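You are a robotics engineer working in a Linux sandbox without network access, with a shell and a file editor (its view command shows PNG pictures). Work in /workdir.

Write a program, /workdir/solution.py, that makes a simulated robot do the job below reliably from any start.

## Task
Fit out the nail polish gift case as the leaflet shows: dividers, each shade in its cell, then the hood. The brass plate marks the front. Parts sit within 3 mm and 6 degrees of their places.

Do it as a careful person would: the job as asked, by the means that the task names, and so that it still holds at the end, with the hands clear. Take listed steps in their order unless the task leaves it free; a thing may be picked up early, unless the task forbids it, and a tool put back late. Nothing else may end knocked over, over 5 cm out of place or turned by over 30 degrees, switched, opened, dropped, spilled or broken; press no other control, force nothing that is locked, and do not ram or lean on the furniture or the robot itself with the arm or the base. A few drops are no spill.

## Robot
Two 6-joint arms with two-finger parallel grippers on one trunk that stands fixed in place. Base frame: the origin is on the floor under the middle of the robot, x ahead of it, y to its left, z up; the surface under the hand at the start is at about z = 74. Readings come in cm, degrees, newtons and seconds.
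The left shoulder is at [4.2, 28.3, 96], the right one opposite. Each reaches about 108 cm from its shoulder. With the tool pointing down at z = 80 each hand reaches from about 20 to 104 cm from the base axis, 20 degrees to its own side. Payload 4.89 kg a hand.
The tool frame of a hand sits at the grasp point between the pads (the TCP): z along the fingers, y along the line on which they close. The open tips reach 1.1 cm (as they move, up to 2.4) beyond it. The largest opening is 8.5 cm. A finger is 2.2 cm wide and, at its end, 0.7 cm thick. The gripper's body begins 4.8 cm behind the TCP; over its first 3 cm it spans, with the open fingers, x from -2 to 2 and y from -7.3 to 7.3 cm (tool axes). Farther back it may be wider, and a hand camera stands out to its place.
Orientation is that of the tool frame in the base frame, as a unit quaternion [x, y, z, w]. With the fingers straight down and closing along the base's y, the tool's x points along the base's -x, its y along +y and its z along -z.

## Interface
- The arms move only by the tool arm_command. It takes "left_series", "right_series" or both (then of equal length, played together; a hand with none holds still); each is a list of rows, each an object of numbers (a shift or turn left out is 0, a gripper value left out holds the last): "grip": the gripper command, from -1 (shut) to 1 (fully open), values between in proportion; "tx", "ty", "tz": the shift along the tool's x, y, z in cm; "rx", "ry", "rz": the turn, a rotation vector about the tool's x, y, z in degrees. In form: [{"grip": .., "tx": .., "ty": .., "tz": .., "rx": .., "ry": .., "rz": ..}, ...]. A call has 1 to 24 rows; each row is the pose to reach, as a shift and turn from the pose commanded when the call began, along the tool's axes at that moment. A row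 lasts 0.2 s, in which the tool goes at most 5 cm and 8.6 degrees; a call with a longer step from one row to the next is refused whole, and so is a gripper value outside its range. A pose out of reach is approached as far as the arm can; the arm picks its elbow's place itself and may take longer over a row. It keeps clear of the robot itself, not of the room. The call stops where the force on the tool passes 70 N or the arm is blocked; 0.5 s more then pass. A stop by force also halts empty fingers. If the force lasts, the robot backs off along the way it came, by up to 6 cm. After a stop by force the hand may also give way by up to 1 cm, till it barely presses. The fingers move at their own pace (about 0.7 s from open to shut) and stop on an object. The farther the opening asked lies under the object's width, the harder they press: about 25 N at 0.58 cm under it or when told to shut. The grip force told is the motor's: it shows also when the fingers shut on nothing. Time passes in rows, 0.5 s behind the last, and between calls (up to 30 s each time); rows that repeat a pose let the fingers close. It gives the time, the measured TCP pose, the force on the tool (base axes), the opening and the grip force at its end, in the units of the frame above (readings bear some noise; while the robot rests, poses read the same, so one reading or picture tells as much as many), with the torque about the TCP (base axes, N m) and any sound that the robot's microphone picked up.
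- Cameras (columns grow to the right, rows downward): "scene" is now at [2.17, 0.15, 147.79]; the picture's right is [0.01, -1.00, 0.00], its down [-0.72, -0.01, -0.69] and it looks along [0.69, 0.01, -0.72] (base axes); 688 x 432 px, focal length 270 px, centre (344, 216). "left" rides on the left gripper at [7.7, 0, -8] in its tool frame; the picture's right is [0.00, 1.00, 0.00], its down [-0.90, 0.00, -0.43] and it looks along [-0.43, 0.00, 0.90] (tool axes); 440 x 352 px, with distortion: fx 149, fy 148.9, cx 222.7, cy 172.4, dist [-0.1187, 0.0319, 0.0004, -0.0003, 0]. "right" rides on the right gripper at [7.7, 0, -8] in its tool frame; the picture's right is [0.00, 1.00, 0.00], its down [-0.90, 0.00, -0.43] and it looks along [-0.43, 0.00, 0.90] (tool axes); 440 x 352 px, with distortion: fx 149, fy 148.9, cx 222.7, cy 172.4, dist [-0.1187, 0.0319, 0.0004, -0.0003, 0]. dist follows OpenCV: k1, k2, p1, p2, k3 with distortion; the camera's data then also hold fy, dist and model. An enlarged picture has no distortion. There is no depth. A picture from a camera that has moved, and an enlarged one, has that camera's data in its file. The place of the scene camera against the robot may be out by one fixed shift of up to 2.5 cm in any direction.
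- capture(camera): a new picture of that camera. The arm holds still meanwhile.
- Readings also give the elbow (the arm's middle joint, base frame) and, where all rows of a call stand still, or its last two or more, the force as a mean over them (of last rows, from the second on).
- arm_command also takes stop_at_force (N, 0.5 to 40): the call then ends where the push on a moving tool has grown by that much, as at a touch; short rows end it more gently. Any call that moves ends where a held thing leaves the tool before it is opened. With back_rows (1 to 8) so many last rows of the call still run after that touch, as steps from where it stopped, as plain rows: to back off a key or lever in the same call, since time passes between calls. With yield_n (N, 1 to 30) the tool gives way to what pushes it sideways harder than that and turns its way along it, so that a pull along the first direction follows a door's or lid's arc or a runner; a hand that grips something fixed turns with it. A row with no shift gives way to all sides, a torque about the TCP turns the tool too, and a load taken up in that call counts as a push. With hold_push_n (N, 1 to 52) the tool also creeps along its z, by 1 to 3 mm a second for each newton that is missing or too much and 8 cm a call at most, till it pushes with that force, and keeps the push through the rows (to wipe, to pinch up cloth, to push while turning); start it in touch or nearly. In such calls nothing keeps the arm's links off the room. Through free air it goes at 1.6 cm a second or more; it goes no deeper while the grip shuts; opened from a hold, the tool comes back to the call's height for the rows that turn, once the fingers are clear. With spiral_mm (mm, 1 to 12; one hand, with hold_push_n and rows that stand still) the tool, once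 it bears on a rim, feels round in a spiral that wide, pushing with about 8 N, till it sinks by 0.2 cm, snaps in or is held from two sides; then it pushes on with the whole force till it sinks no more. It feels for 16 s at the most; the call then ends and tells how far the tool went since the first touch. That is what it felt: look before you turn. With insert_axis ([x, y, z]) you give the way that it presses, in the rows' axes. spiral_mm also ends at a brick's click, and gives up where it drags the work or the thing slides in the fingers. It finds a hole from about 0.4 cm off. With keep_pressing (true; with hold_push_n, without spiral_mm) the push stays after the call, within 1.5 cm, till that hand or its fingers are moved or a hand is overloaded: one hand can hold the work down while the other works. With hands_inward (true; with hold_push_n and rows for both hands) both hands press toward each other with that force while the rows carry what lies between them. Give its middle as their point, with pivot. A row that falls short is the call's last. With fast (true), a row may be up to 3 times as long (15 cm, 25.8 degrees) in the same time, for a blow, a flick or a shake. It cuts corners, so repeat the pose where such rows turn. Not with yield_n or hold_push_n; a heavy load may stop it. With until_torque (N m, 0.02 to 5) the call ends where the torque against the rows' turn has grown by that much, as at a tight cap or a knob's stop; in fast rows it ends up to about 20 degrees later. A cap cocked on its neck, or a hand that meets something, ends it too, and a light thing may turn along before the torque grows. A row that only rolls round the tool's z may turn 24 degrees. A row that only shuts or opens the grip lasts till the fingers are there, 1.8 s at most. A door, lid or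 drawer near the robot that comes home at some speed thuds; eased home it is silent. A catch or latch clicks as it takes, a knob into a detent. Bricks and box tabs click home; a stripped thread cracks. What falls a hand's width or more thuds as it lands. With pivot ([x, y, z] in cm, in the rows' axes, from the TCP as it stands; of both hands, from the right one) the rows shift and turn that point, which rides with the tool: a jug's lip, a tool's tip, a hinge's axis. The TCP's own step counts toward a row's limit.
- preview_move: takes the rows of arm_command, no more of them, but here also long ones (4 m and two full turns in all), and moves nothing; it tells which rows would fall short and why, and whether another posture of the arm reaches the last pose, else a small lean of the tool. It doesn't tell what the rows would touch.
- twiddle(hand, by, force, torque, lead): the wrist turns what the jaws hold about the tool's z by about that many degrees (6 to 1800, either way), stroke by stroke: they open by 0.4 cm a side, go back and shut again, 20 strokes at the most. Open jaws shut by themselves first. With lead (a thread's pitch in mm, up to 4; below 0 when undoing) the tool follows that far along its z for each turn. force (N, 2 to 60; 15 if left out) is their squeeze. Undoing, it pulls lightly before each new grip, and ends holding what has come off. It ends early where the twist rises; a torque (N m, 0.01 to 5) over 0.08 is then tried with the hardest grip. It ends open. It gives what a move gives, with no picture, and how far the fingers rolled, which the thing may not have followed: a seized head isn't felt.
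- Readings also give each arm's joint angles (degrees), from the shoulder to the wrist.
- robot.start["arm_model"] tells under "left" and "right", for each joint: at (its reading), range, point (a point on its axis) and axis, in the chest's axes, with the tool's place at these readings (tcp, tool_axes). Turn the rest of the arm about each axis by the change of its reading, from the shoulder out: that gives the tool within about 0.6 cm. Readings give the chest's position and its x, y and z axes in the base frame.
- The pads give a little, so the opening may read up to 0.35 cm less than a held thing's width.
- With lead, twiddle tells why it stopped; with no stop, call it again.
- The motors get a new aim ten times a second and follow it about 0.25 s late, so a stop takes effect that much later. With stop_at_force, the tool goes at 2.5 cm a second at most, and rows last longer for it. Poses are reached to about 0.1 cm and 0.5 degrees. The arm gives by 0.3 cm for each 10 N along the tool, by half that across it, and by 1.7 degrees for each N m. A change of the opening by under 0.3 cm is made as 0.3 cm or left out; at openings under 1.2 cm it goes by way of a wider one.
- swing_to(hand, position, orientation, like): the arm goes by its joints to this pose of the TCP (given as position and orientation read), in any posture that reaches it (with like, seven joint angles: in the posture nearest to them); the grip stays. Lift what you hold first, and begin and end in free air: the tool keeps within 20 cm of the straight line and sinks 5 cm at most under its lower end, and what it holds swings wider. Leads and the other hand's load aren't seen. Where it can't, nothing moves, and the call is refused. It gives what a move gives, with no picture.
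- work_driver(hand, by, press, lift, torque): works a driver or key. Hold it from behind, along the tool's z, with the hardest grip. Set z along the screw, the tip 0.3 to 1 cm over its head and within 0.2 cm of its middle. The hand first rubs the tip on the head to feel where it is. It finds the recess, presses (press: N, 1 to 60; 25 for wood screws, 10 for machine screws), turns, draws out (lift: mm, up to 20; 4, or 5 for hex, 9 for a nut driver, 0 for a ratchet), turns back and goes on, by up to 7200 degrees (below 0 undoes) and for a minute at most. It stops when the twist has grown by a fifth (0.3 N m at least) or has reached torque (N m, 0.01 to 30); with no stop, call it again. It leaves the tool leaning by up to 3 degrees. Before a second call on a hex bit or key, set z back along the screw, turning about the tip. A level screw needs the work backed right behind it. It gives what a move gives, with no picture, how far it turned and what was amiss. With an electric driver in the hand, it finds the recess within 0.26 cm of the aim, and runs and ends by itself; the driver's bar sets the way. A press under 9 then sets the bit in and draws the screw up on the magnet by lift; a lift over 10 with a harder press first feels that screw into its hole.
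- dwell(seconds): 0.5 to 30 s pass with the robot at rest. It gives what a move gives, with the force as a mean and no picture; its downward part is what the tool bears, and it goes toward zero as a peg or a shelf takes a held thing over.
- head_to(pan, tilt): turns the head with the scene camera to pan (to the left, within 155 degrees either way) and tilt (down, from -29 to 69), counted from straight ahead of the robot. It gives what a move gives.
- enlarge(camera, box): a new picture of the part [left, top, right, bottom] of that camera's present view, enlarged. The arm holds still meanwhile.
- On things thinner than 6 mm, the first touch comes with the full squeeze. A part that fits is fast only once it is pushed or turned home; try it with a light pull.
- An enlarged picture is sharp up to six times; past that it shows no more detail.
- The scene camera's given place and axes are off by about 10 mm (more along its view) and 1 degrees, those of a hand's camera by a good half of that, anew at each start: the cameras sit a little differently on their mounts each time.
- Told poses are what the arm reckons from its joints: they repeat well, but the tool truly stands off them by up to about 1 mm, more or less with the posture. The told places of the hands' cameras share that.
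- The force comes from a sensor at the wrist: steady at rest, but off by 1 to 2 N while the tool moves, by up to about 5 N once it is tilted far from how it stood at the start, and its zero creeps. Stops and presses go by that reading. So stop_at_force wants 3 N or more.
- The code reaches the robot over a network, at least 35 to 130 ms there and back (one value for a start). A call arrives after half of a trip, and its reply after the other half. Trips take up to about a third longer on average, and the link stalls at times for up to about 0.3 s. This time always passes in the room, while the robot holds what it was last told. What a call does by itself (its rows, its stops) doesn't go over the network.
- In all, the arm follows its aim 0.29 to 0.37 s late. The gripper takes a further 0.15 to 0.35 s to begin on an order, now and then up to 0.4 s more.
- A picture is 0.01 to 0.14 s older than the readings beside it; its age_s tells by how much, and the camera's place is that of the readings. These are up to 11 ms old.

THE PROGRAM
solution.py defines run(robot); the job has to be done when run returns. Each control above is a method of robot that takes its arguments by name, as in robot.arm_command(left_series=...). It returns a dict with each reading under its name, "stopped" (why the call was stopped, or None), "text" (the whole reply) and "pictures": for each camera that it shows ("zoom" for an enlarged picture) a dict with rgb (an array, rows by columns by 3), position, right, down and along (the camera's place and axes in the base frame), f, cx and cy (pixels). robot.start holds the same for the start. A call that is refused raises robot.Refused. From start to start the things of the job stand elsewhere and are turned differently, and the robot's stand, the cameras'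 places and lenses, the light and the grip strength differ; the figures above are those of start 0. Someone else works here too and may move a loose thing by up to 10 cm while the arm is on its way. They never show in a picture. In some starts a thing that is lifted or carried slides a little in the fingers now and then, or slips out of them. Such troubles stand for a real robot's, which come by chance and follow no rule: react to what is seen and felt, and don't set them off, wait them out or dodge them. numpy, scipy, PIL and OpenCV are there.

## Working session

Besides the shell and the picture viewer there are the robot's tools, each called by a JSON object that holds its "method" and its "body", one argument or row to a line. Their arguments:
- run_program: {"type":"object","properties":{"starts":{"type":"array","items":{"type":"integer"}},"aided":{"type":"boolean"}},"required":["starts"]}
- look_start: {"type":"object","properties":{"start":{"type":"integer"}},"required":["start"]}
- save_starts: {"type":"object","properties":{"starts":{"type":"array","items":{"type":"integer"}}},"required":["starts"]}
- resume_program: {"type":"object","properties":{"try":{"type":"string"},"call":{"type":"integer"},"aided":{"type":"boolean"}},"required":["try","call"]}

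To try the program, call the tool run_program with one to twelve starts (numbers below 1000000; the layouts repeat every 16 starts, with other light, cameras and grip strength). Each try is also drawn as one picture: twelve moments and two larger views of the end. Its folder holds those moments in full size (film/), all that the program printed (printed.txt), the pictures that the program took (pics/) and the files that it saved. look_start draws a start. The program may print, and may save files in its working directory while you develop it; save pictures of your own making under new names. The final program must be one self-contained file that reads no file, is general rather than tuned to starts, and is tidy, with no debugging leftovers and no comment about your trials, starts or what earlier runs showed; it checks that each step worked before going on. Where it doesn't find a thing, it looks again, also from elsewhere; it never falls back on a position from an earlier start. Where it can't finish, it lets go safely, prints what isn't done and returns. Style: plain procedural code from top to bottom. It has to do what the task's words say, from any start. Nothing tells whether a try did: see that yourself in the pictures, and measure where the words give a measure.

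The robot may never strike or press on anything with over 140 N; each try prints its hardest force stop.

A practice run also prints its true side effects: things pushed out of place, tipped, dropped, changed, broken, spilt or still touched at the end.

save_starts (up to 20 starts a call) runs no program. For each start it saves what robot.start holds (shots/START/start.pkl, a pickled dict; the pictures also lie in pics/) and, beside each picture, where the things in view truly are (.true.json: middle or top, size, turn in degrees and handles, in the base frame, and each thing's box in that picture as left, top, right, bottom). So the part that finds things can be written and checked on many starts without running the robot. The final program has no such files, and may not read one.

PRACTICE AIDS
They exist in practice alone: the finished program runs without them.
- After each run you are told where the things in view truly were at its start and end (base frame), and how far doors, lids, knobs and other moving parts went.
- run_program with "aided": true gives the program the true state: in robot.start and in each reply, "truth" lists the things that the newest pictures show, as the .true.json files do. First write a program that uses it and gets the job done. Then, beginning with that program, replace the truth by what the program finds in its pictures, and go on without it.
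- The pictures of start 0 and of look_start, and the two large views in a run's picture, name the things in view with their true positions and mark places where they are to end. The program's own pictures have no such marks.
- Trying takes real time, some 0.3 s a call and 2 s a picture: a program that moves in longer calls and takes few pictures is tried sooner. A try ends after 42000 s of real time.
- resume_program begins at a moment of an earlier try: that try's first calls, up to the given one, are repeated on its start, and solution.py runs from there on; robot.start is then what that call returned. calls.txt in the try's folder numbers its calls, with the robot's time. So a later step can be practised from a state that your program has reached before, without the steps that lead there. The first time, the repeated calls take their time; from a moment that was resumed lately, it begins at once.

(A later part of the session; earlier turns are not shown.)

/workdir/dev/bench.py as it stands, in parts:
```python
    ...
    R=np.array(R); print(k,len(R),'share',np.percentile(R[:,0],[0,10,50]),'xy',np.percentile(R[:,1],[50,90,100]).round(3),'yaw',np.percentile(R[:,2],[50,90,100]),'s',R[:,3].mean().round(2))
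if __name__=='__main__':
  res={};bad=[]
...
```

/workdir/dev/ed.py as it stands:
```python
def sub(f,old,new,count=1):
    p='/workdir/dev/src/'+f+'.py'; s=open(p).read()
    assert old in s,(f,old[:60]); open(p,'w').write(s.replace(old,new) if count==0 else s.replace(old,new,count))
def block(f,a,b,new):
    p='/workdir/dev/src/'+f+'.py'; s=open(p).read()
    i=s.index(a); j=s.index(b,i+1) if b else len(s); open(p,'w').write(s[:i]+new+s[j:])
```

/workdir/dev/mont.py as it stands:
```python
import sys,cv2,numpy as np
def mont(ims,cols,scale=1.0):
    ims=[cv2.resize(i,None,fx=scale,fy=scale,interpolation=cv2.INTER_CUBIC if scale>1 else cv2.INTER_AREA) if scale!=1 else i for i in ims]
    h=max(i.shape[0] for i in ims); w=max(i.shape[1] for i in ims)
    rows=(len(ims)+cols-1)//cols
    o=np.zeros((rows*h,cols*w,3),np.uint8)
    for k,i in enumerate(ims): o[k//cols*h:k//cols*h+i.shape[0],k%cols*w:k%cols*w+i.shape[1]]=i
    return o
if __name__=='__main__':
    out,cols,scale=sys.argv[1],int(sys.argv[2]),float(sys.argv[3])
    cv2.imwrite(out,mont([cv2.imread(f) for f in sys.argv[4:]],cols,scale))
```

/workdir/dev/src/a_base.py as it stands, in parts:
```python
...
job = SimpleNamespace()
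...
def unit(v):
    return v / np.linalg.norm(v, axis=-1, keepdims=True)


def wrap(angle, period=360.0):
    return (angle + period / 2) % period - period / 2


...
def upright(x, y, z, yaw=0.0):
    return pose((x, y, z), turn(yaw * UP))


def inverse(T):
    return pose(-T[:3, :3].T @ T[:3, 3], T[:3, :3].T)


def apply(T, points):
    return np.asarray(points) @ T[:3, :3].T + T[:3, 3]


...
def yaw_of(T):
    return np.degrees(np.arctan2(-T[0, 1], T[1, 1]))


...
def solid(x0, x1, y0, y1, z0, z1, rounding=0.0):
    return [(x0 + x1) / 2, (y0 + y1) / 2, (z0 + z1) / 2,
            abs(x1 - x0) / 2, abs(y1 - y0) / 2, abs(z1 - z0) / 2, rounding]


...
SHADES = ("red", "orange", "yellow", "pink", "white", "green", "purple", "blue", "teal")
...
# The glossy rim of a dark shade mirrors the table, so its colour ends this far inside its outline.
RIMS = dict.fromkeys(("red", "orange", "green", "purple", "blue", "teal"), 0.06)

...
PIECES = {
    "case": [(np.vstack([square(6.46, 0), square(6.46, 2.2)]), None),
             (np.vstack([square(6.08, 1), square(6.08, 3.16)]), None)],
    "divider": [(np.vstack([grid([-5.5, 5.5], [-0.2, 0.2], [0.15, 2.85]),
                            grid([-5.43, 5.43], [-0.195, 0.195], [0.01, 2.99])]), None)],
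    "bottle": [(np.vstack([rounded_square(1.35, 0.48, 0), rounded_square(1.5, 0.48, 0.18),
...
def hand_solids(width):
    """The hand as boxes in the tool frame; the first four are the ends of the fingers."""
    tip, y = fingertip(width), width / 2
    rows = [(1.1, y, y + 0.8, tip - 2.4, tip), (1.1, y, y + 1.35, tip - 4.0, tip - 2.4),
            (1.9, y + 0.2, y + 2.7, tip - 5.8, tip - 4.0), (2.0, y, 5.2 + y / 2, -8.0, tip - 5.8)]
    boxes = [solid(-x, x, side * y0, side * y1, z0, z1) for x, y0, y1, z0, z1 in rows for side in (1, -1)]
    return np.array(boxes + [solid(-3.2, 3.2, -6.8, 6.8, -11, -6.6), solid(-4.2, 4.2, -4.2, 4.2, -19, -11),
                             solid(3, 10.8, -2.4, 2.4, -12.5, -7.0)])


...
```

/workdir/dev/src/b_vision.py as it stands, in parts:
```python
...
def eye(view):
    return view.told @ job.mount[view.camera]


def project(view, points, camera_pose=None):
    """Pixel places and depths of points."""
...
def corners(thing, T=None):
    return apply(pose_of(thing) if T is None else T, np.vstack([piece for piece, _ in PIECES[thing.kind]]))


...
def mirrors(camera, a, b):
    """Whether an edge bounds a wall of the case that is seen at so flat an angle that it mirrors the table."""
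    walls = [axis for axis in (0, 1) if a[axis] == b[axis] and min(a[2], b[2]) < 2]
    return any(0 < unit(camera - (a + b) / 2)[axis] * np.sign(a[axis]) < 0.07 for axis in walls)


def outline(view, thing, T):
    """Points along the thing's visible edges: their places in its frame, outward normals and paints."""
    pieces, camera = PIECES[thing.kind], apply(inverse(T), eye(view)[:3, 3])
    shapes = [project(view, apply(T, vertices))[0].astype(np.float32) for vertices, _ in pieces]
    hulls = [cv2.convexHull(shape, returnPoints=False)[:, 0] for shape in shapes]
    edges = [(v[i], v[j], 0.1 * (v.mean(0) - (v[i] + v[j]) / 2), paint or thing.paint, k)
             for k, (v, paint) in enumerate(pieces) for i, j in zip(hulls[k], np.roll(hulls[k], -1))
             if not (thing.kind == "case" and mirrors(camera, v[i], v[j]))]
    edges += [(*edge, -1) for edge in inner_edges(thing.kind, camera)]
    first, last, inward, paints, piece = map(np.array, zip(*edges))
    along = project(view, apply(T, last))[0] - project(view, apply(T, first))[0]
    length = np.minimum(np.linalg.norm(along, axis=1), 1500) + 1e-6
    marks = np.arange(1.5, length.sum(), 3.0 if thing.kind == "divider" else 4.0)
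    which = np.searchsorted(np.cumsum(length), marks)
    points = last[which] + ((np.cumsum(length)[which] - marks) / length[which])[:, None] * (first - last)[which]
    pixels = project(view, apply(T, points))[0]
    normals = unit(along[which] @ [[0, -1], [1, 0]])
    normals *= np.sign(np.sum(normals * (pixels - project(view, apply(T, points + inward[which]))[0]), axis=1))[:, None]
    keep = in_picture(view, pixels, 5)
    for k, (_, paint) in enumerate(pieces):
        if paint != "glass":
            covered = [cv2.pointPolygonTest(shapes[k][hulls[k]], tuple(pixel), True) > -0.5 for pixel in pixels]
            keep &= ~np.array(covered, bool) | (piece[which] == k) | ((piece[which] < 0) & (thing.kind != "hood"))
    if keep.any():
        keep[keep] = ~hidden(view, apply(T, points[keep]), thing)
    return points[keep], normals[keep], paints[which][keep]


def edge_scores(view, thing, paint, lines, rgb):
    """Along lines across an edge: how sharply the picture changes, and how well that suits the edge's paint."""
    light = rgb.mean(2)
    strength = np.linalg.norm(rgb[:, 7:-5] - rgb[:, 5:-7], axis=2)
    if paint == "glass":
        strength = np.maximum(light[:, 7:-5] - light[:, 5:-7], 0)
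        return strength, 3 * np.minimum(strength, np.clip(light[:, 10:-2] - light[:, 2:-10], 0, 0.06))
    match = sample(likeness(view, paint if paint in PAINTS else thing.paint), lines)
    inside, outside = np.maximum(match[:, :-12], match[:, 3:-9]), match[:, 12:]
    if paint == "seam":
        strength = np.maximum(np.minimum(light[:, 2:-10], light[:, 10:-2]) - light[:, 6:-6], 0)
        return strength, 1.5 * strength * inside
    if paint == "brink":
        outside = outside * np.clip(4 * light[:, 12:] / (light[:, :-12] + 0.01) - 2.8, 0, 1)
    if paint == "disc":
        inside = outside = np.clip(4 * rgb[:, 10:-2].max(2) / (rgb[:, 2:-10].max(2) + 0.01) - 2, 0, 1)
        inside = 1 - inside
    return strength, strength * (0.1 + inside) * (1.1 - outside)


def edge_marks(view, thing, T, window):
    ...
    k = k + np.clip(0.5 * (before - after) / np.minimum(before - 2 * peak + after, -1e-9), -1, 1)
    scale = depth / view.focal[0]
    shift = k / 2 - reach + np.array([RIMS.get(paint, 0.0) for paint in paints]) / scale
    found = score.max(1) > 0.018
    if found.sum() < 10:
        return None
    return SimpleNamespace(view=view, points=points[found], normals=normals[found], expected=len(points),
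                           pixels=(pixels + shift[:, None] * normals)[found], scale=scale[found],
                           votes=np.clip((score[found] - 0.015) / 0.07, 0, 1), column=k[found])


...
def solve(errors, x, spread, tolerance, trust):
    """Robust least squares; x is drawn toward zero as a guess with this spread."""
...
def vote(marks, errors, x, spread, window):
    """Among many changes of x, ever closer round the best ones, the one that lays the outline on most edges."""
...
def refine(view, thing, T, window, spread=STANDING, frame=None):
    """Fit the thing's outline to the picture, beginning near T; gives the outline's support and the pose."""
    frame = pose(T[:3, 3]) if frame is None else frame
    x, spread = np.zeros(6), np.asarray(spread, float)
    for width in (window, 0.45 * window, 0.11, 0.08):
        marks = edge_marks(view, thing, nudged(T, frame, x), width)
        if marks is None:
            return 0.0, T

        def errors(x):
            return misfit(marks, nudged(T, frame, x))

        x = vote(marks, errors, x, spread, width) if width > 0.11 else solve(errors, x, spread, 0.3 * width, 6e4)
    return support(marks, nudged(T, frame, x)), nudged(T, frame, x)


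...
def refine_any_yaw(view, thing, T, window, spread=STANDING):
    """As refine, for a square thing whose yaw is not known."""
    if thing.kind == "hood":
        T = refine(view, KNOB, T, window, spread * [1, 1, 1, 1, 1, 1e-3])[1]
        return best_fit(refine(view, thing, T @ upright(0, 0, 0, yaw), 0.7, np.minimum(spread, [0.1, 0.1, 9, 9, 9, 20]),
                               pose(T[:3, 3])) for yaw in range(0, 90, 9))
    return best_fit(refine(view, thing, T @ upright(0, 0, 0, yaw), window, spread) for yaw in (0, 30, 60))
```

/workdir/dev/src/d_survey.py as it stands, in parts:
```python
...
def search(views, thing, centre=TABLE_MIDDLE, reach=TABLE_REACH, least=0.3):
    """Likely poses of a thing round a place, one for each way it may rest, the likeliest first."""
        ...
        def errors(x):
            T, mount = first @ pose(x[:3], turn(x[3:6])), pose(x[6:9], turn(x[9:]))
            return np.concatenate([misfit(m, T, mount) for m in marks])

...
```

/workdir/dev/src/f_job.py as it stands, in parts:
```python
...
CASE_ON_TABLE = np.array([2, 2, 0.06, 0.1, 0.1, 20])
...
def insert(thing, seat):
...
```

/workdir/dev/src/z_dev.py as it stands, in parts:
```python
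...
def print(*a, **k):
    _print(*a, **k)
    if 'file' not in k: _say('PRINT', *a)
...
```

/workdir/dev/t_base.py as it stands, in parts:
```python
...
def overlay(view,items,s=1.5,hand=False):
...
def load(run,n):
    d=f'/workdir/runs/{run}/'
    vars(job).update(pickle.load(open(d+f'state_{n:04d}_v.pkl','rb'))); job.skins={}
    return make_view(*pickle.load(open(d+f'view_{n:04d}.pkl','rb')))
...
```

View /tmp/m.png

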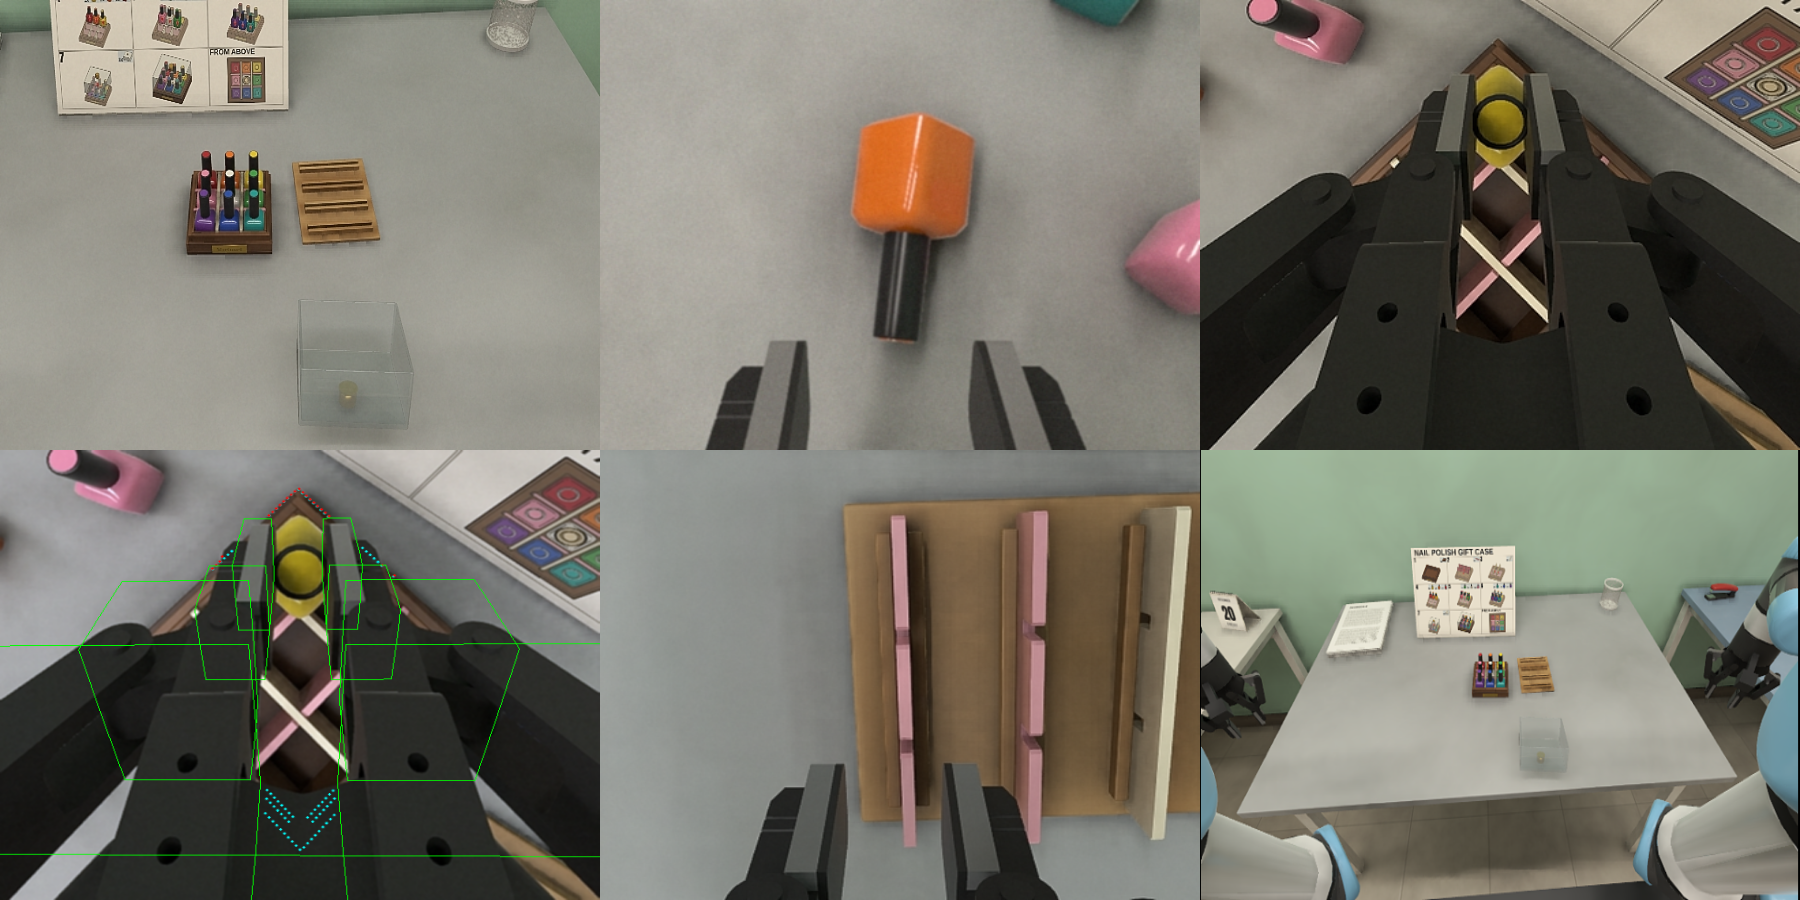

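```bash
cd /workdir/runs; python3 - <<'E'
import glob,re,os,numpy as np
for d in sorted(glob.glob('01[0-3]_start*')):
    out=[];cur=None;seq=[]
    def flush():
        if seq and (min(s[2] for s in seq)<-0.25 or max(abs(s[3]) for s in seq)>2.6 or max(s[4] for s in seq if s[4]<20 or 1)>90): out.append(f"{cur}: "+' '.join(f"({s[0]:.2f},{s[1]:.2f},{s[2]:.2f}|{s[3]}|{s[4]:.0f})" for s in seq[:3]))
    for l in open(d+'/dev.txt'):
        if 'BEGIN' in l: flush(); cur=l.split('BEGIN')[1].strip(); seq=[]
        m=re.search(r'TRUE held .* true-est \[(.*)\] dyaw (\S+) tilt (\S+)',l)
        if m: seq.append((*map(float,m[1].split()),float(m[2]),float(m[3])))
        if 'STOP' in l and 'left the tool' in l: out.append(f"{cur}: OUT "+re.search(r'row \d+',l)[0])
    flush()
    if d[:3]!='010' or 1: print(d,'; '.join(out)[:420])
E
grep -h -A1 "closed 2" 01[1-3]*/dev.txt | grep closed | awk '{print $4,$5,$NF}' | tr '\n' ';'
```

```text
010_start4 front pink divider: (0.00,-0.02,-0.02|0.6|0) (0.03,-0.01,-0.01|0.1|1) (0.07,-0.01,2.19|-0.0|0)
010_start5 orange polish: (0.04,0.05,0.00|2.4|0) (0.11,-0.06,-0.06|4.2|0); green polish: (-0.04,0.04,-0.05|1.2|0) (0.07,-0.20,-0.27|-0.5|0); teal polish: (-0.02,0.01,0.03|-3.7|1) (0.04,0.17,-0.16|-0.9|1)
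010_start6 
010_start7 red polish: (-0.00,0.01,-0.07|-0.3|0) (0.07,-0.03,-0.18|-0.5|1) (-0.00,-0.03,-0.41|0.4|1)
010_start8 orange polish: (0.03,0.07,-0.02|-0.1|1) (0.19,0.10,-0.18|0.9|0) (0.27,0.23,-0.45|1.0|0)
010_start9 red polish: (-0.00,-0.09,0.01|-3.9|1) (-0.08,0.08,-0.21|-2.6|1); teal polish: (-0.03,-0.09,0.03|1.2|1) (0.17,-0.16,-0.31|1.3|0); blue polish: (0.00,-0.00,-0.00|3.1|1) (0.08,-0.23,-0.37|1.1|1)
011_start10 
011_start12 
011_start13 
011_start5 orange polish: (0.06,0.09,0.07|3.5|1) (0.02,0.07,0.04|3.5|0); teal polish: (-0.02,0.01,0.04|-3.6|0) (-0.04,-0.03,0.01|-3.7|0)
011_start8 blue polish: (0.02,0.06,0.03|-2.9|0) (-0.04,0.05,-0.01|-2.9|1)
012_start16 orange polish: (0.01,-0.05,-0.08|-3.5|0) (-0.05,-0.04,-0.09|-3.5|0); green polish: (-0.20,-0.06,-0.06|2.4|0) (-0.10,-0.03,-0.05|2.8|1); blue polish: (-0.11,0.05,-0.09|4.8|0) (-0.04,0.04,-0.03|4.7|0)
012_start17 
012_start18 left cream divider: (0.06,0.04,-0.41|0.2|1) (0.07,0.01,-0.45|0.2|1); green polish: OUT row 7; blue polish: OUT row 6; hood: (0.05,-0.08,-0.06|-3.7|0) (0.02,-0.00,-0.11|-4.2|1) (0.11,-0.11,-0.11|-3.7|0)
012_start27 orange polish: (-0.21,-0.07,-2.17|-3.6|2) (-0.15,-0.11,-2.19|-4.2|1) (-0.10,-0.06,-2.17|-4.0|1)
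012_start30 
012_start31 white polish: (-0.07,-0.07,-0.34|1.2|0) (-0.02,0.00,-0.25|1.7|1)
013_start19 back pink divider: OUT row 5
013_start20 right cream divider: (0.05,-0.08,-0.34|-0.3|1) (-0.02,-0.03,-0.38|0.4|1); pink polish: OUT row 7; teal polish: (0.01,-0.04,-0.04|3.1|0) (0.03,0.02,-0.02|3.2|0)
013_start21 back pink divider: OUT row 5; yellow polish: (0.03,0.06,-0.03|-3.3|0) (0.05,0.10,-0.08|-2.9|0); red polish: (-0.03,0.07,-0.35|-0.9|0) (0.00,0.06,-0.34|-0.4|0)
013_start22 front pink divider: (0.12,-0.07,-0.43|-0.1|2) (0.08,-0.10,-0.52|-0.4|1); right cream divider: (0.01,-0.05,-0.28|0.6|1) (0.06,-0.02,-0.37|0.4|1); blue polish: (0.05,-0.10,-0.28|-0.5|0) (0.08,-0.07,-0.23|-0.6|0)
013_start23 back pink divider: (0.01,0.07,-0.39|-0.5|1) (0.03,0.00,-0.41|-0.1|1); pink polish: (-0.01,-0.07,-2.20|0.8|1) (-0.07,-0.03,-2.14|0.6|1); purple polish: (-0.11,0.05,-0.30|4.4|0) (-0.07,0.02,-0.28|4.9|0)
013_start24 
013_start25 
013_start26 orange polish: (0.09,0.04,0.04|-3.3|0) (0.02,0.03,0.06|-3.3|0)
013_start28 back pink divider: (-0.13,0.10,-0.26|0.6|1) (-0.13,0.13,-0.27|0.2|1); right cream divider: (-0.07,0.08,-0.26|-0.1|0) (-0.05,0.05,-0.25|-0.4|0); orange polish: OUT row 6
013_start29 
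013_start32 left cream divider: OUT row 5; white polish: (0.05,0.01,-0.36|1.8|0) (0.04,0.00,-0.36|1.8|0); teal polish: OUT row 6
013_start33 orange polish: (-0.01,0.03,-0.46|-5.0|0) (0.02,0.01,-0.47|-5.1|0); purple polish: (0.01,0.02,-0.04|-5.3|0) (-0.06,-0.03,-0.08|-4.7|0); hood: OUT row 10
2.16 38.8 -2.7];2.2 38.5 -2.2];2.15 22.2 -2.7];2.16 41.7 -2.1];2.2 38.1 -2.7];2.2 24.6 -2.8];2.16 34.0 -2.0];2.21 38.9 -2.9];2.21 39.1 -2.9];2.18 21.1 -2.8];2.15 38.0 -2.7];2.18 35.3 -1.9];2.21 23.9 -2.9];2.16 28.8 -2.8];2.2 31.8 -1.6];2.16 35.7 -2.5];2.2 40.1 -1.7];2.2 37.7 -2.7];2.16 26.7 -1.5];2.2 44.1 -2.3];2.16 38.9 -1.9];
```

```bash
cd /workdir/dev; cat > t_yaw.py <<'E'
import glob,re,os,pickle,numpy as np
rows=[]
for d in sorted(glob.glob('/workdir/runs/01[1-3]_start*')):
    last=None
    for l in open(d+'/dev.txt'):
        m=re.match(r'\[(\d+) .*sight (\w+) (\w+) polish True \[(.*)\] yaw (\S+) tilt (\S+)',l)
        if m and float(m[6])<5:
            n=int(m[1]); st=pickle.load(open(d+f'/state_{n:04d}_v.pkl','rb'))
            t=[t for t in st['truth'] if t['name'].startswith(m[3])]
            if t:
                e=(float(m[5])-t[0]['yaw']+45)%90-45
                prev=last[3] if last and last[2]==m[3] else None
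                last=(os.path.basename(d),n,m[3],round(e,1),prev)
        m=re.search(r'TRUE held (\w+) polish .* true-est \[(.*)\] dyaw (\S+)',l)
        if m and last: rows.append(last+(float(m[3]),float(m[2].split()[2]))); last=None
pickle.dump(rows,open('/tmp/yawrows.pkl','wb'))
for r in rows:
    if abs(r[3])>2 or abs(r[5])>2.4: print(r)
for c in 'red orange yellow pink white green purple blue teal'.split():
    e=np.array([r[3] for r in rows if r[2]==c]); print(c,len(e),e.std().round(2),abs(e).max())
E
python3 t_yaw.py
```

```text
('011_start10', 280, 'pink', 5.9, 5.7, 0.7, -0.03)
('011_start12', 401, 'pink', 21.6, 21.7, -0.4, -0.06)
('011_start13', 257, 'pink', 22.7, 22.7, -0.1, -0.06)
('011_start5', 169, 'orange', -3.0, -2.1, 3.5, 0.07)
('011_start5', 267, 'pink', -7.0, -7.1, -0.7, 0.0)
('011_start5', 288, 'teal', 4.3, 5.4, -3.6, 0.04)
('011_start8', 257, 'pink', -32.5, -32.4, 0.3, -0.06)
('011_start8', 297, 'blue', 2.9, 0.6, -2.9, 0.03)
('012_start16', 173, 'orange', 3.5, 3.3, -3.5, -0.08)
('012_start16', 216, 'green', -2.9, -2.6, 2.4, -0.06)
('012_start16', 256, 'pink', -20.0, -19.9, -0.3, -0.12)
('012_start16', 296, 'blue', -4.1, -3.9, 4.8, -0.09)
('012_start27', 156, 'orange', 1.8, 0.1, -3.6, -2.17)
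('012_start27', 294, 'pink', 28.9, 28.7, -0.5, 0.03)
('012_start30', 255, 'pink', 11.4, 10.5, 0.9, 0.01)
('012_start30', 275, 'teal', -2.4, -2.1, 1.8, 0.07)
('012_start31', 250, 'pink', 44.6, 44.9, -0.3, 0.01)
('013_start20', 246, 'pink', -19.3, -19.3, 0.0, -0.06)
('013_start20', 285, 'teal', -3.0, 0.0, 3.1, -0.04)
('013_start21', 157, 'yellow', -0.0, 0.1, -3.3, -0.03)
('013_start21', 278, 'pink', -6.9, -6.7, -0.7, -0.07)
('013_start22', 261, 'pink', 34.9, 34.8, -0.3, -0.09)
('013_start23', 249, 'pink', -9.0, -8.9, 0.8, -2.2)
('013_start23', 310, 'purple', -3.4, -3.2, 4.4, -0.3)
('013_start24', 256, 'pink', -32.4, -32.2, -0.0, -0.12)
('013_start25', 181, 'red', 2.3, 0.9, -2.3, -0.03)
('013_start25', 245, 'pink', -29.6, -29.8, -0.1, -0.03)
('013_start26', 173, 'orange', 3.9, 1.1, -3.3, 0.04)
('013_start26', 272, 'pink', 5.6, 5.5, 0.3, 0.04)
('013_start26', 312, 'blue', -2.4, -0.6, 1.7, 0.02)
('013_start32', 292, 'pink', -20.0, -19.9, 0.1, 0.03)
('013_start33', 168, 'orange', 3.6, 3.2, -5.0, -0.46)
('013_start33', 316, 'purple', 4.8, 3.1, -5.3, -0.04)
red 20 0.71 2.3
orange 21 1.74 3.9
yellow 22 0.3 0.6
pink 20 21.86 44.6
white 20 0.26 0.5
green 20 0.99 2.9
purple 20 1.48 4.8
blue 20 1.44 4.1
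teal 20 1.53 4.3
```

```bash
cd /workdir/dev; cat > t_yaw2.py <<'E'
from t_base import *
cases=[('011_start5',288,'teal'),('012_start16',173,'orange'),('012_start16',296,'blue'),('013_start23',310,'purple'),('013_start33',316,'purple'),('013_start26',173,'orange')]
ims=[]
for run,n,c in cases:
    v=load(run,n); th=job.things[c+' polish']; t=[t for t in job.truth if t['name'].startswith(c+' polish')][0]
    s,T=refine(v,th,th.T,0.5)
    T2=T@upright(0,0,0,wrap(t['yaw']-yaw_of(T),90))
    s2,T2=refine(v,th,T2,0.2,[2,2,0.03,0.05,0.05,0.01])
    print(run,n,c,round(s,2),round(s2,2),round(wrap(yaw_of(T)-t['yaw'],90),1))
    p=project(v,corners(th,T))[0]; m=(p.min(0)+p.max(0))/2; h=int(np.ptp(p,axis=0).max()/2+10)
    for im in (overlay(v,[],3),overlay(v,[(th,T2)],3)):
        im=cv2.getRectSubPix(im,(6*h,6*h),tuple(3*m)); ims.append(cv2.resize(im,(450,450),interpolation=cv2.INTER_AREA))
cv2.imwrite('/tmp/m.png',np.vstack([np.hstack(ims[k:k+4]) for k in (0,4,8)]))
E
python3 t_yaw2.py
```

```text
011_start5 288 teal 0.51 0.5 1.5
012_start16 173 orange 0.68 0.65 2.6
012_start16 296 blue 0.73 0.62 -4.1
013_start23 310 purple 0.67 0.57 -3.5
013_start33 316 purple 0.74 0.68 4.8
013_start26 173 orange 0.65 0.66 1.2
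```

View /tmp/m.png

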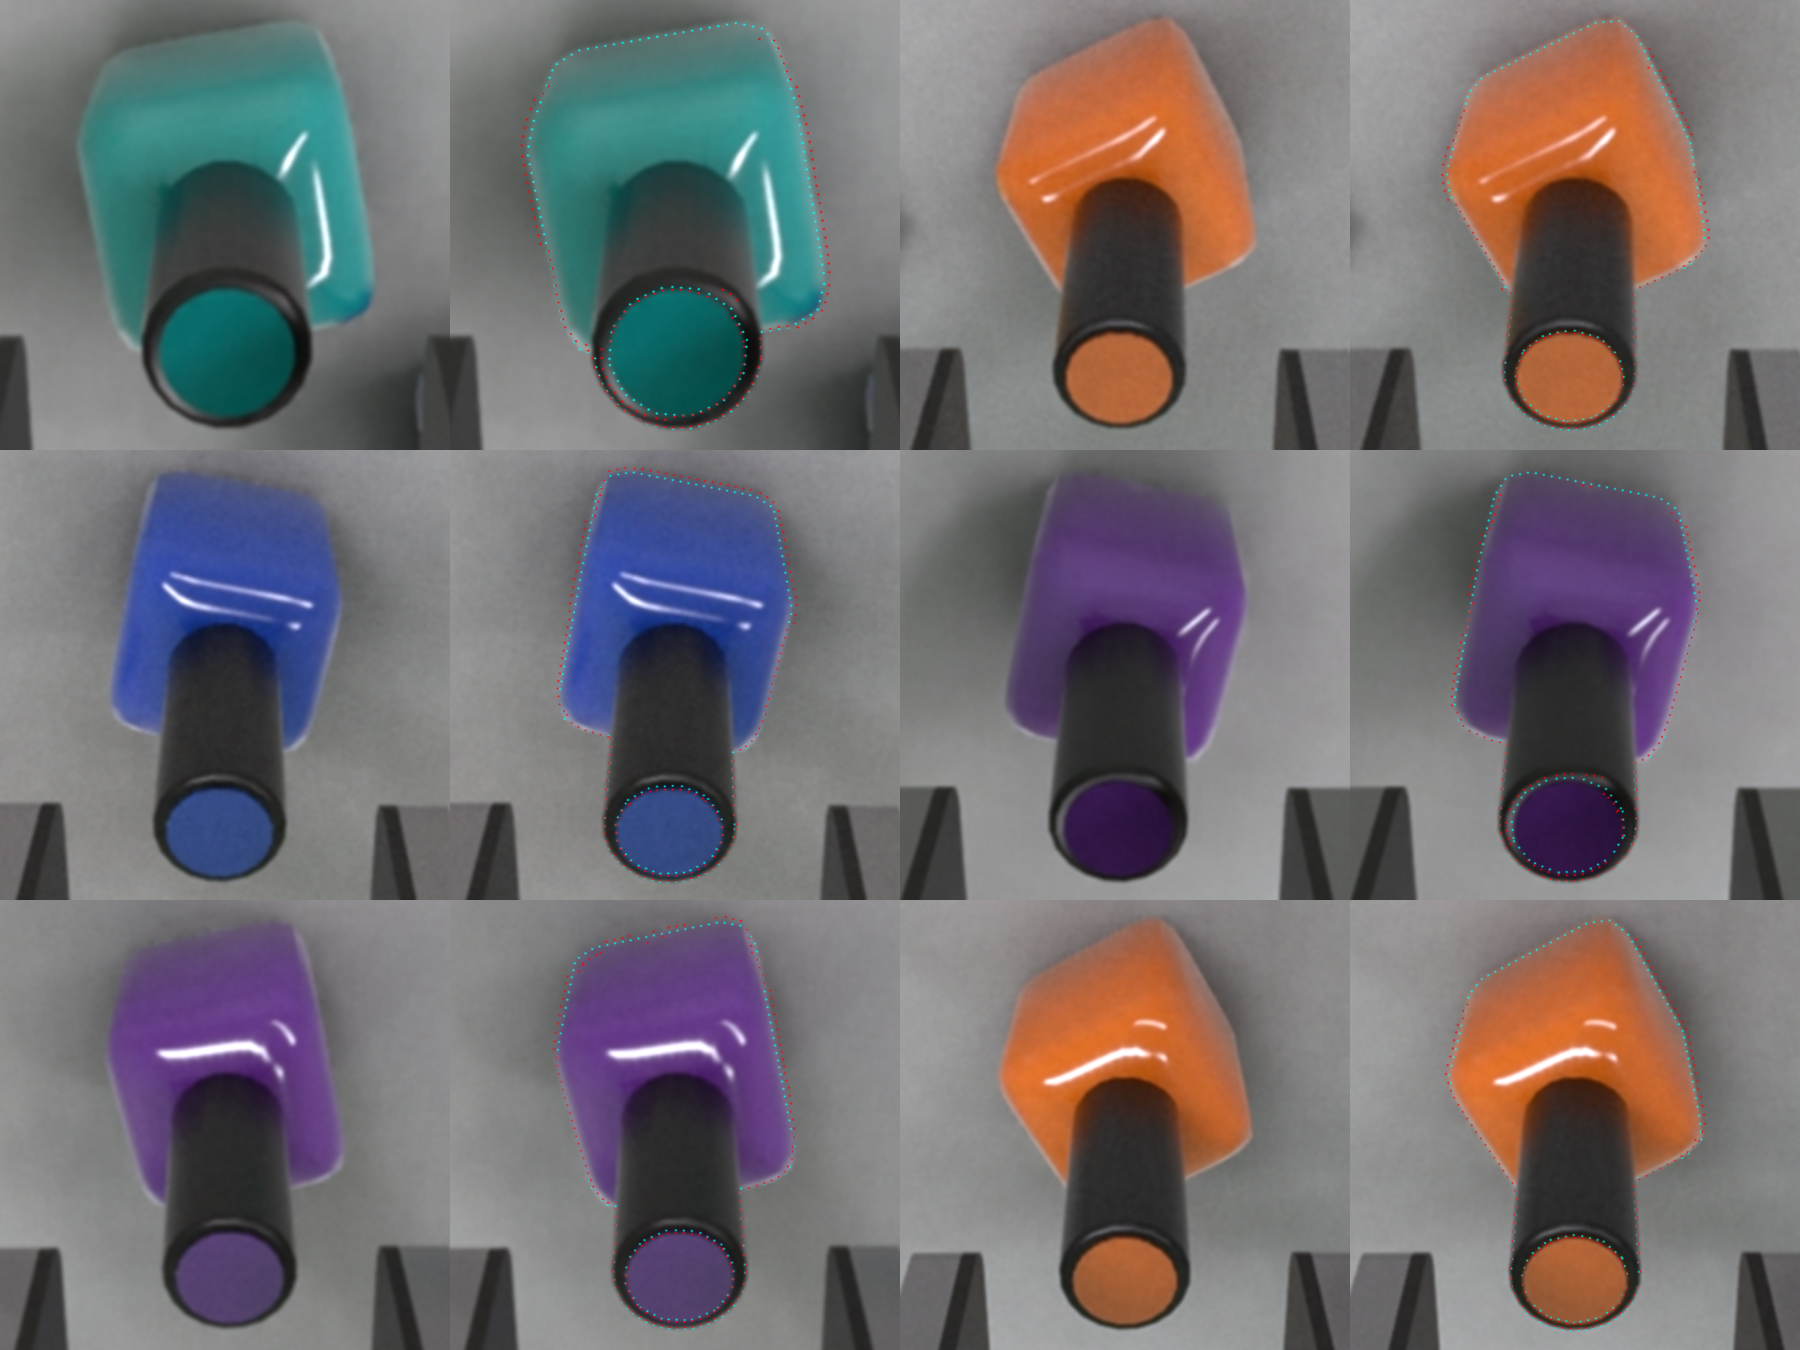

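```bash
cd /workdir/dev; cat > t_yaw3.py <<'E'
from t_base import *
import re,os
from multiprocessing import Pool
items=[]
for d in sorted(glob.glob('/workdir/runs/01[1-3]_start*')):
    for l in open(d+'/dev.txt'):
        m=re.match(r'\[(\d+) .*sight (\w+) (\w+) polish True \[(.*)\] yaw (\S+) tilt (\S+)',l)
        if m and float(m[6])<5: items.append((os.path.basename(d),int(m[1]),m[3],np.array(m[4].split(),float),float(m[5])))
base=open('/workdir/dev/src/b_vision.py').read()
o=base[base.index('def outline'):base.index('def edge_scores')]
def variant(rule):
    exec(o.replace('if not (thing.kind == "case" and mirrors(camera, v[i], v[j]))','if not (k==0 and thing.paint in RIMS and RULE(camera,v[i],v[j]))'),globals()); globals()['RULE']=rule
def wall(lim):
    def f(camera,a,b):
        m=(a+b)/2; r=unit(camera-m)
        return any(abs(m[ax])>1.2 and 0<r[ax]*np.sign(m[ax])<lim for ax in (0,1))
    return f
rules={'none':lambda *a:False,'low':lambda c,a,b:min(a[2],b[2])<3,'w.15':wall(.15),'w.3':wall(.3),'w.5':wall(.5)}
def one(it):
    run,n,c,p,y=it; v=load(run,n); th=job.things[c+' polish']; t=[t for t in job.truth if t['name'].startswith(c+' polish')][0]
    out=[]
    for k,r in rules.items():
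        variant(r); s,T=refine(v,th,upright(*p,y),0.3); out.append((wrap(yaw_of(T)-t['yaw'],90),s,*(T[:2,3]-t['centre'][:2])))
    return out
if __name__=='__main__':
    R=np.array(Pool(8).map(one,items)); cs=np.array([i[2] for i in items])
    for j,k in enumerate(rules):
        print(k,' '.join(f"{c[:3]} {R[cs==c,j,0].std():.2f}/{abs(R[cs==c,j,0]).max():.1f}" for c in SHADES),'share',np.percentile(R[:,j,1],[1,20]).round(2),'xy',R[:,j,2:].std(0).round(3))
E
nproc; time python3 t_yaw3.py
```

```text
2
none red 0.70/2.3 ora 1.35/3.4 yel 0.38/1.0 pin 0.31/0.6 whi 0.27/0.5 gre 1.10/2.9 pur 1.33/4.8 blu 1.33/3.9 tea 1.15/3.1 share [0.54 0.65] xy [0.06 0.06]
low red 0.70/2.3 ora 1.35/3.4 yel 0.38/1.0 pin 0.31/0.6 whi 0.27/0.5 gre 1.10/2.9 pur 1.33/4.8 blu 1.33/3.9 tea 1.15/3.1 share [0.54 0.65] xy [0.06 0.06]
w.15 red 0.70/2.3 ora 1.35/3.4 yel 0.38/1.0 pin 0.31/0.6 whi 0.27/0.5 gre 1.10/2.9 pur 1.33/4.8 blu 1.33/3.9 tea 1.15/3.1 share [0.54 0.65] xy [0.06 0.06]
w.3 red 0.70/2.3 ora 1.35/3.4 yel 0.38/1.0 pin 0.31/0.6 whi 0.27/0.5 gre 1.10/2.9 pur 1.33/4.8 blu 1.33/3.9 tea 1.15/3.1 share [0.54 0.65] xy [0.06 0.06]
w.5 red 0.70/2.3 ora 1.35/3.4 yel 0.38/1.0 pin 0.31/0.6 whi 0.27/0.5 gre 1.10/2.9 pur 1.33/4.8 blu 1.33/3.9 tea 1.15/3.1 share [0.54 0.65] xy [0.06 0.06]
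real	2m13.301s
user	4m21.826s
sys	0m2.363s
```

```bash
cd /workdir/dev; python3 - <<'E'
s=open('t_yaw3.py').read()
s=s.replace("),globals()); globals()['RULE']=rule","),vars(t_base)); t_base.RULE=rule").replace("import re,os","import re,os,t_base")
s=s.replace("float(m[6])<5:","float(m[6])<5 and m[3] in RIMS:").replace("for c in SHADES","for c in RIMS").replace("Pool(8)","Pool(2)")
s=s.replace("rules={'none':lambda *a:False,","rules={")
open('t_yaw3.py','w').write(s)
E
export OMP_NUM_THREADS=1 OPENBLAS_NUM_THREADS=1; time python3 t_yaw3.py
```

```text
low red 0.55/1.6 ora 0.84/2.9 gre 0.71/2.2 pur 0.69/1.6 blu 0.85/2.2 tea 1.11/3.7 share [0.57 0.81] xy [0.06 0.06]
w.15 red 0.65/1.9 ora 1.04/3.8 gre 1.14/3.6 pur 1.03/3.4 blu 1.58/5.4 tea 1.28/4.7 share [0.52 0.67] xy [0.06 0.06]
w.3 red 0.61/1.9 ora 1.02/3.8 gre 1.15/4.0 pur 0.87/3.4 blu 1.30/5.4 tea 1.13/4.0 share [0.57 0.76] xy [0.06 0.06]
w.5 red 0.58/1.7 ora 0.80/3.5 gre 0.80/1.9 pur 0.71/1.7 blu 0.87/2.1 tea 0.92/2.1 share [0.58 0.81] xy [0.06 0.06]
real	0m21.424s
user	0m40.669s
sys	0m1.152s
```

```bash
cd /workdir/dev; python3 - <<'E'
s=open('t_yaw3.py').read()
a=s.index("rules={"); b=s.index("if __name__")
s=s[:a]+'''def slab(lim):
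    def f(camera,a,b):
        m=(a+b)/2; r=unit(camera-m)
        return any(abs(m[ax])>1.2 and r[ax]*np.sign(m[ax])>lim for ax in (0,1))
    return f
full=PIECES['bottle'][0]; sl=(full[0][full[0][:,2]>3],None)
rules={'w.5 r.03':(wall(.5),.03,full),'w.5 r.045':(wall(.5),.045,full),'w.5 r.08':(wall(.5),.08,full),'slab.05':(slab(.05),.05,sl),'slab.12':(slab(.12),.05,sl)}
def one(it):
    run,n,c,p,y=it; v=load(run,n); th=job.things[c+' polish']; t=[t for t in job.truth if t['name'].startswith(c+' polish')][0]
    out=[]
    for k,(r,rim,pc) in rules.items():
        RIMS[c]=rim; PIECES['bottle'][0]=pc
        variant(r); s,T=refine(v,th,upright(*p,y),0.3); out.append((wrap(yaw_of(T)-t['yaw'],90),s,*(T[:2,3]-t['centre'][:2])))
    return out
'''+s[b:]
open('t_yaw4.py','w').write(s)
E
export OMP_NUM_THREADS=1 OPENBLAS_NUM_THREADS=1; time python3 t_yaw4.py
```

```text
w.5 r.03 red 1.75/4.4 ora 2.94/4.6 gre 2.41/4.7 pur 1.95/4.2 blu 2.37/5.1 tea 2.79/4.7 share [0.73 0.83] xy [0.06 0.06]
w.5 r.045 red 0.90/3.0 ora 1.53/3.1 gre 1.31/3.4 pur 0.93/2.1 blu 1.42/3.4 tea 1.78/4.1 share [0.66 0.83] xy [0.06 0.06]
w.5 r.08 red 0.65/1.5 ora 1.22/5.6 gre 0.78/3.0 pur 0.96/2.4 blu 0.84/2.7 tea 0.92/2.9 share [0.51 0.76] xy [0.07 0.06]
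slab.05 red 0.69/2.4 ora 1.03/2.6 gre 0.81/2.0 pur 0.71/1.7 blu 1.12/2.8 tea 1.53/3.8 share [0.59 0.8 ] xy [0.06 0.06]
slab.12 red 0.71/2.5 ora 1.08/3.3 gre 0.87/2.0 pur 0.83/2.2 blu 1.07/2.5 tea 1.57/3.8 share [0.58 0.74] xy [0.06 0.06]
real	0m25.815s
user	0m49.812s
sys	0m0.937s
```

```bash
cd /workdir/dev; cp -r src src_013; python3 - <<'E'
from ed import *
# yaw of dark bottles
sub('a_base','"purple", "blue", "teal"), 0.06)','"purple", "blue", "teal"), 0.065)')
sub('b_vision','''def edge_scores(''','''def crisp(view, thing, T, points):
    """Which outline points are sharp; a dark bottle's wall, seen at a flat angle, fades into the table."""
    slant = unit(apply(inverse(T), eye(view)[:3, 3]) - points)[:, :2] * np.sign(points[:, :2])
    fading = ((np.abs(points[:, :2]) > 1.2) & (slant > 0) & (slant < 0.5)).any(1)
    return ~fading | (thing.paint not in RIMS)


def edge_scores(''')
sub('b_vision','''                           votes=np.clip((score[found] - 0.015) / 0.07, 0, 1), column=k[found])''',
'''                           votes=np.clip((score[found] - 0.015) / 0.07, 0, 1), column=k[found],
                           crisp=crisp(view, thing, T, points[found]))''')
sub('b_vision','''        x = vote(marks, errors, x, spread, width) if width > 0.11 else solve(errors, x, spread, 0.3 * width, 6e4)
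''','''        if width > 0.11:
            x = vote(marks, errors, x, spread, width)
        else:
            x = solve(lambda x: errors(x) * marks.crisp, x, spread, 0.3 * width, 6e4)
''')
sub('a_base','''    return np.array(boxes + [solid(-3.2, 3.2, -6.8, 6.8, -11, -6.6), solid(-4.2, 4.2, -4.2, 4.2, -19, -11),
                             solid(3, 10.8, -2.4, 2.4, -12.5, -7.0)])''','''    return np.array(boxes + [solid(-2, 2, -3, 3, -8, -4.8), solid(-3.2, 3.2, -6.8, 6.8, -11, -6.6),
                             solid(-4.2, 4.2, -4.2, 4.2, -19, -11), solid(3, 10.8, -2.4, 2.4, -12.5, -7.0)])''')
E
cat > t_yaw5.py <<'E'
from t_base import *
import re,os
from multiprocessing import Pool
items=[]
for d in sorted(glob.glob('/workdir/runs/01[1-3]_start*')):
    for l in open(d+'/dev.txt'):
        m=re.match(r'\[(\d+) .*sight (\w+) (\w+) polish True \[(.*)\] yaw (\S+) tilt (\S+)',l)
        if m and float(m[6])<5 and m[3] in RIMS: items.append((os.path.basename(d),int(m[1]),m[3],np.array(m[4].split(),float),float(m[5])))
def one(it):
    run,n,c,p,y=it; v=load(run,n); th=job.things[c+' polish']; t=[t for t in job.truth if t['name'].startswith(c+' polish')][0]
    s,T=refine(v,th,upright(*p,y),0.5); s2,T2=refine_any_yaw(v,th,upright(*(p+[.2,.2,0]),0),0.7)
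    return [(wrap(yaw_of(T)-t['yaw'],90),s,*(T[:2,3]-t['centre'][:2])) for s,T in ((s,T),(s2,T2))]
if __name__=='__main__':
    R=np.array(Pool(2).map(one,items)); cs=np.array([i[2] for i in items])
    for j in range(2):
        print(' '.join(f"{c[:3]} {R[cs==c,j,0].std():.2f}/{abs(R[cs==c,j,0]).max():.1f}" for c in RIMS),'share',np.percentile(R[:,j,1],[0,1,5,20]).round(2),'xy',R[:,j,2:].std(0).round(3))
E
export OMP_NUM_THREADS=1 OPENBLAS_NUM_THREADS=1; python3 t_yaw5.py; python3 - <<'E'
import sys; sys.path.insert(0,'/workdir/dev')
from t_base import *
v=load('013_start29',158); print(refine(v,job.case,job.case.T,0.5,CASE_ON_TABLE)[0], len(outline(v,job.case,job.case.T)[0]))
cv2.imwrite('/tmp/m.png',overlay(v,[(job.case,job.case.T)],1.8,True))
E
```

```text
red 0.57/1.8 ora 0.83/3.7 gre 0.71/2.2 pur 0.68/1.7 blu 0.74/2.0 tea 0.74/1.4 share [0.49 0.5  0.55 0.62] xy [0.06 0.06]
red 0.59/1.5 ora 1.26/5.5 gre 0.74/2.2 pur 0.68/1.5 blu 0.86/2.7 tea 0.97/3.9 share [0.5  0.51 0.55 0.62] xy [0.06 0.06]
0.75 30
```

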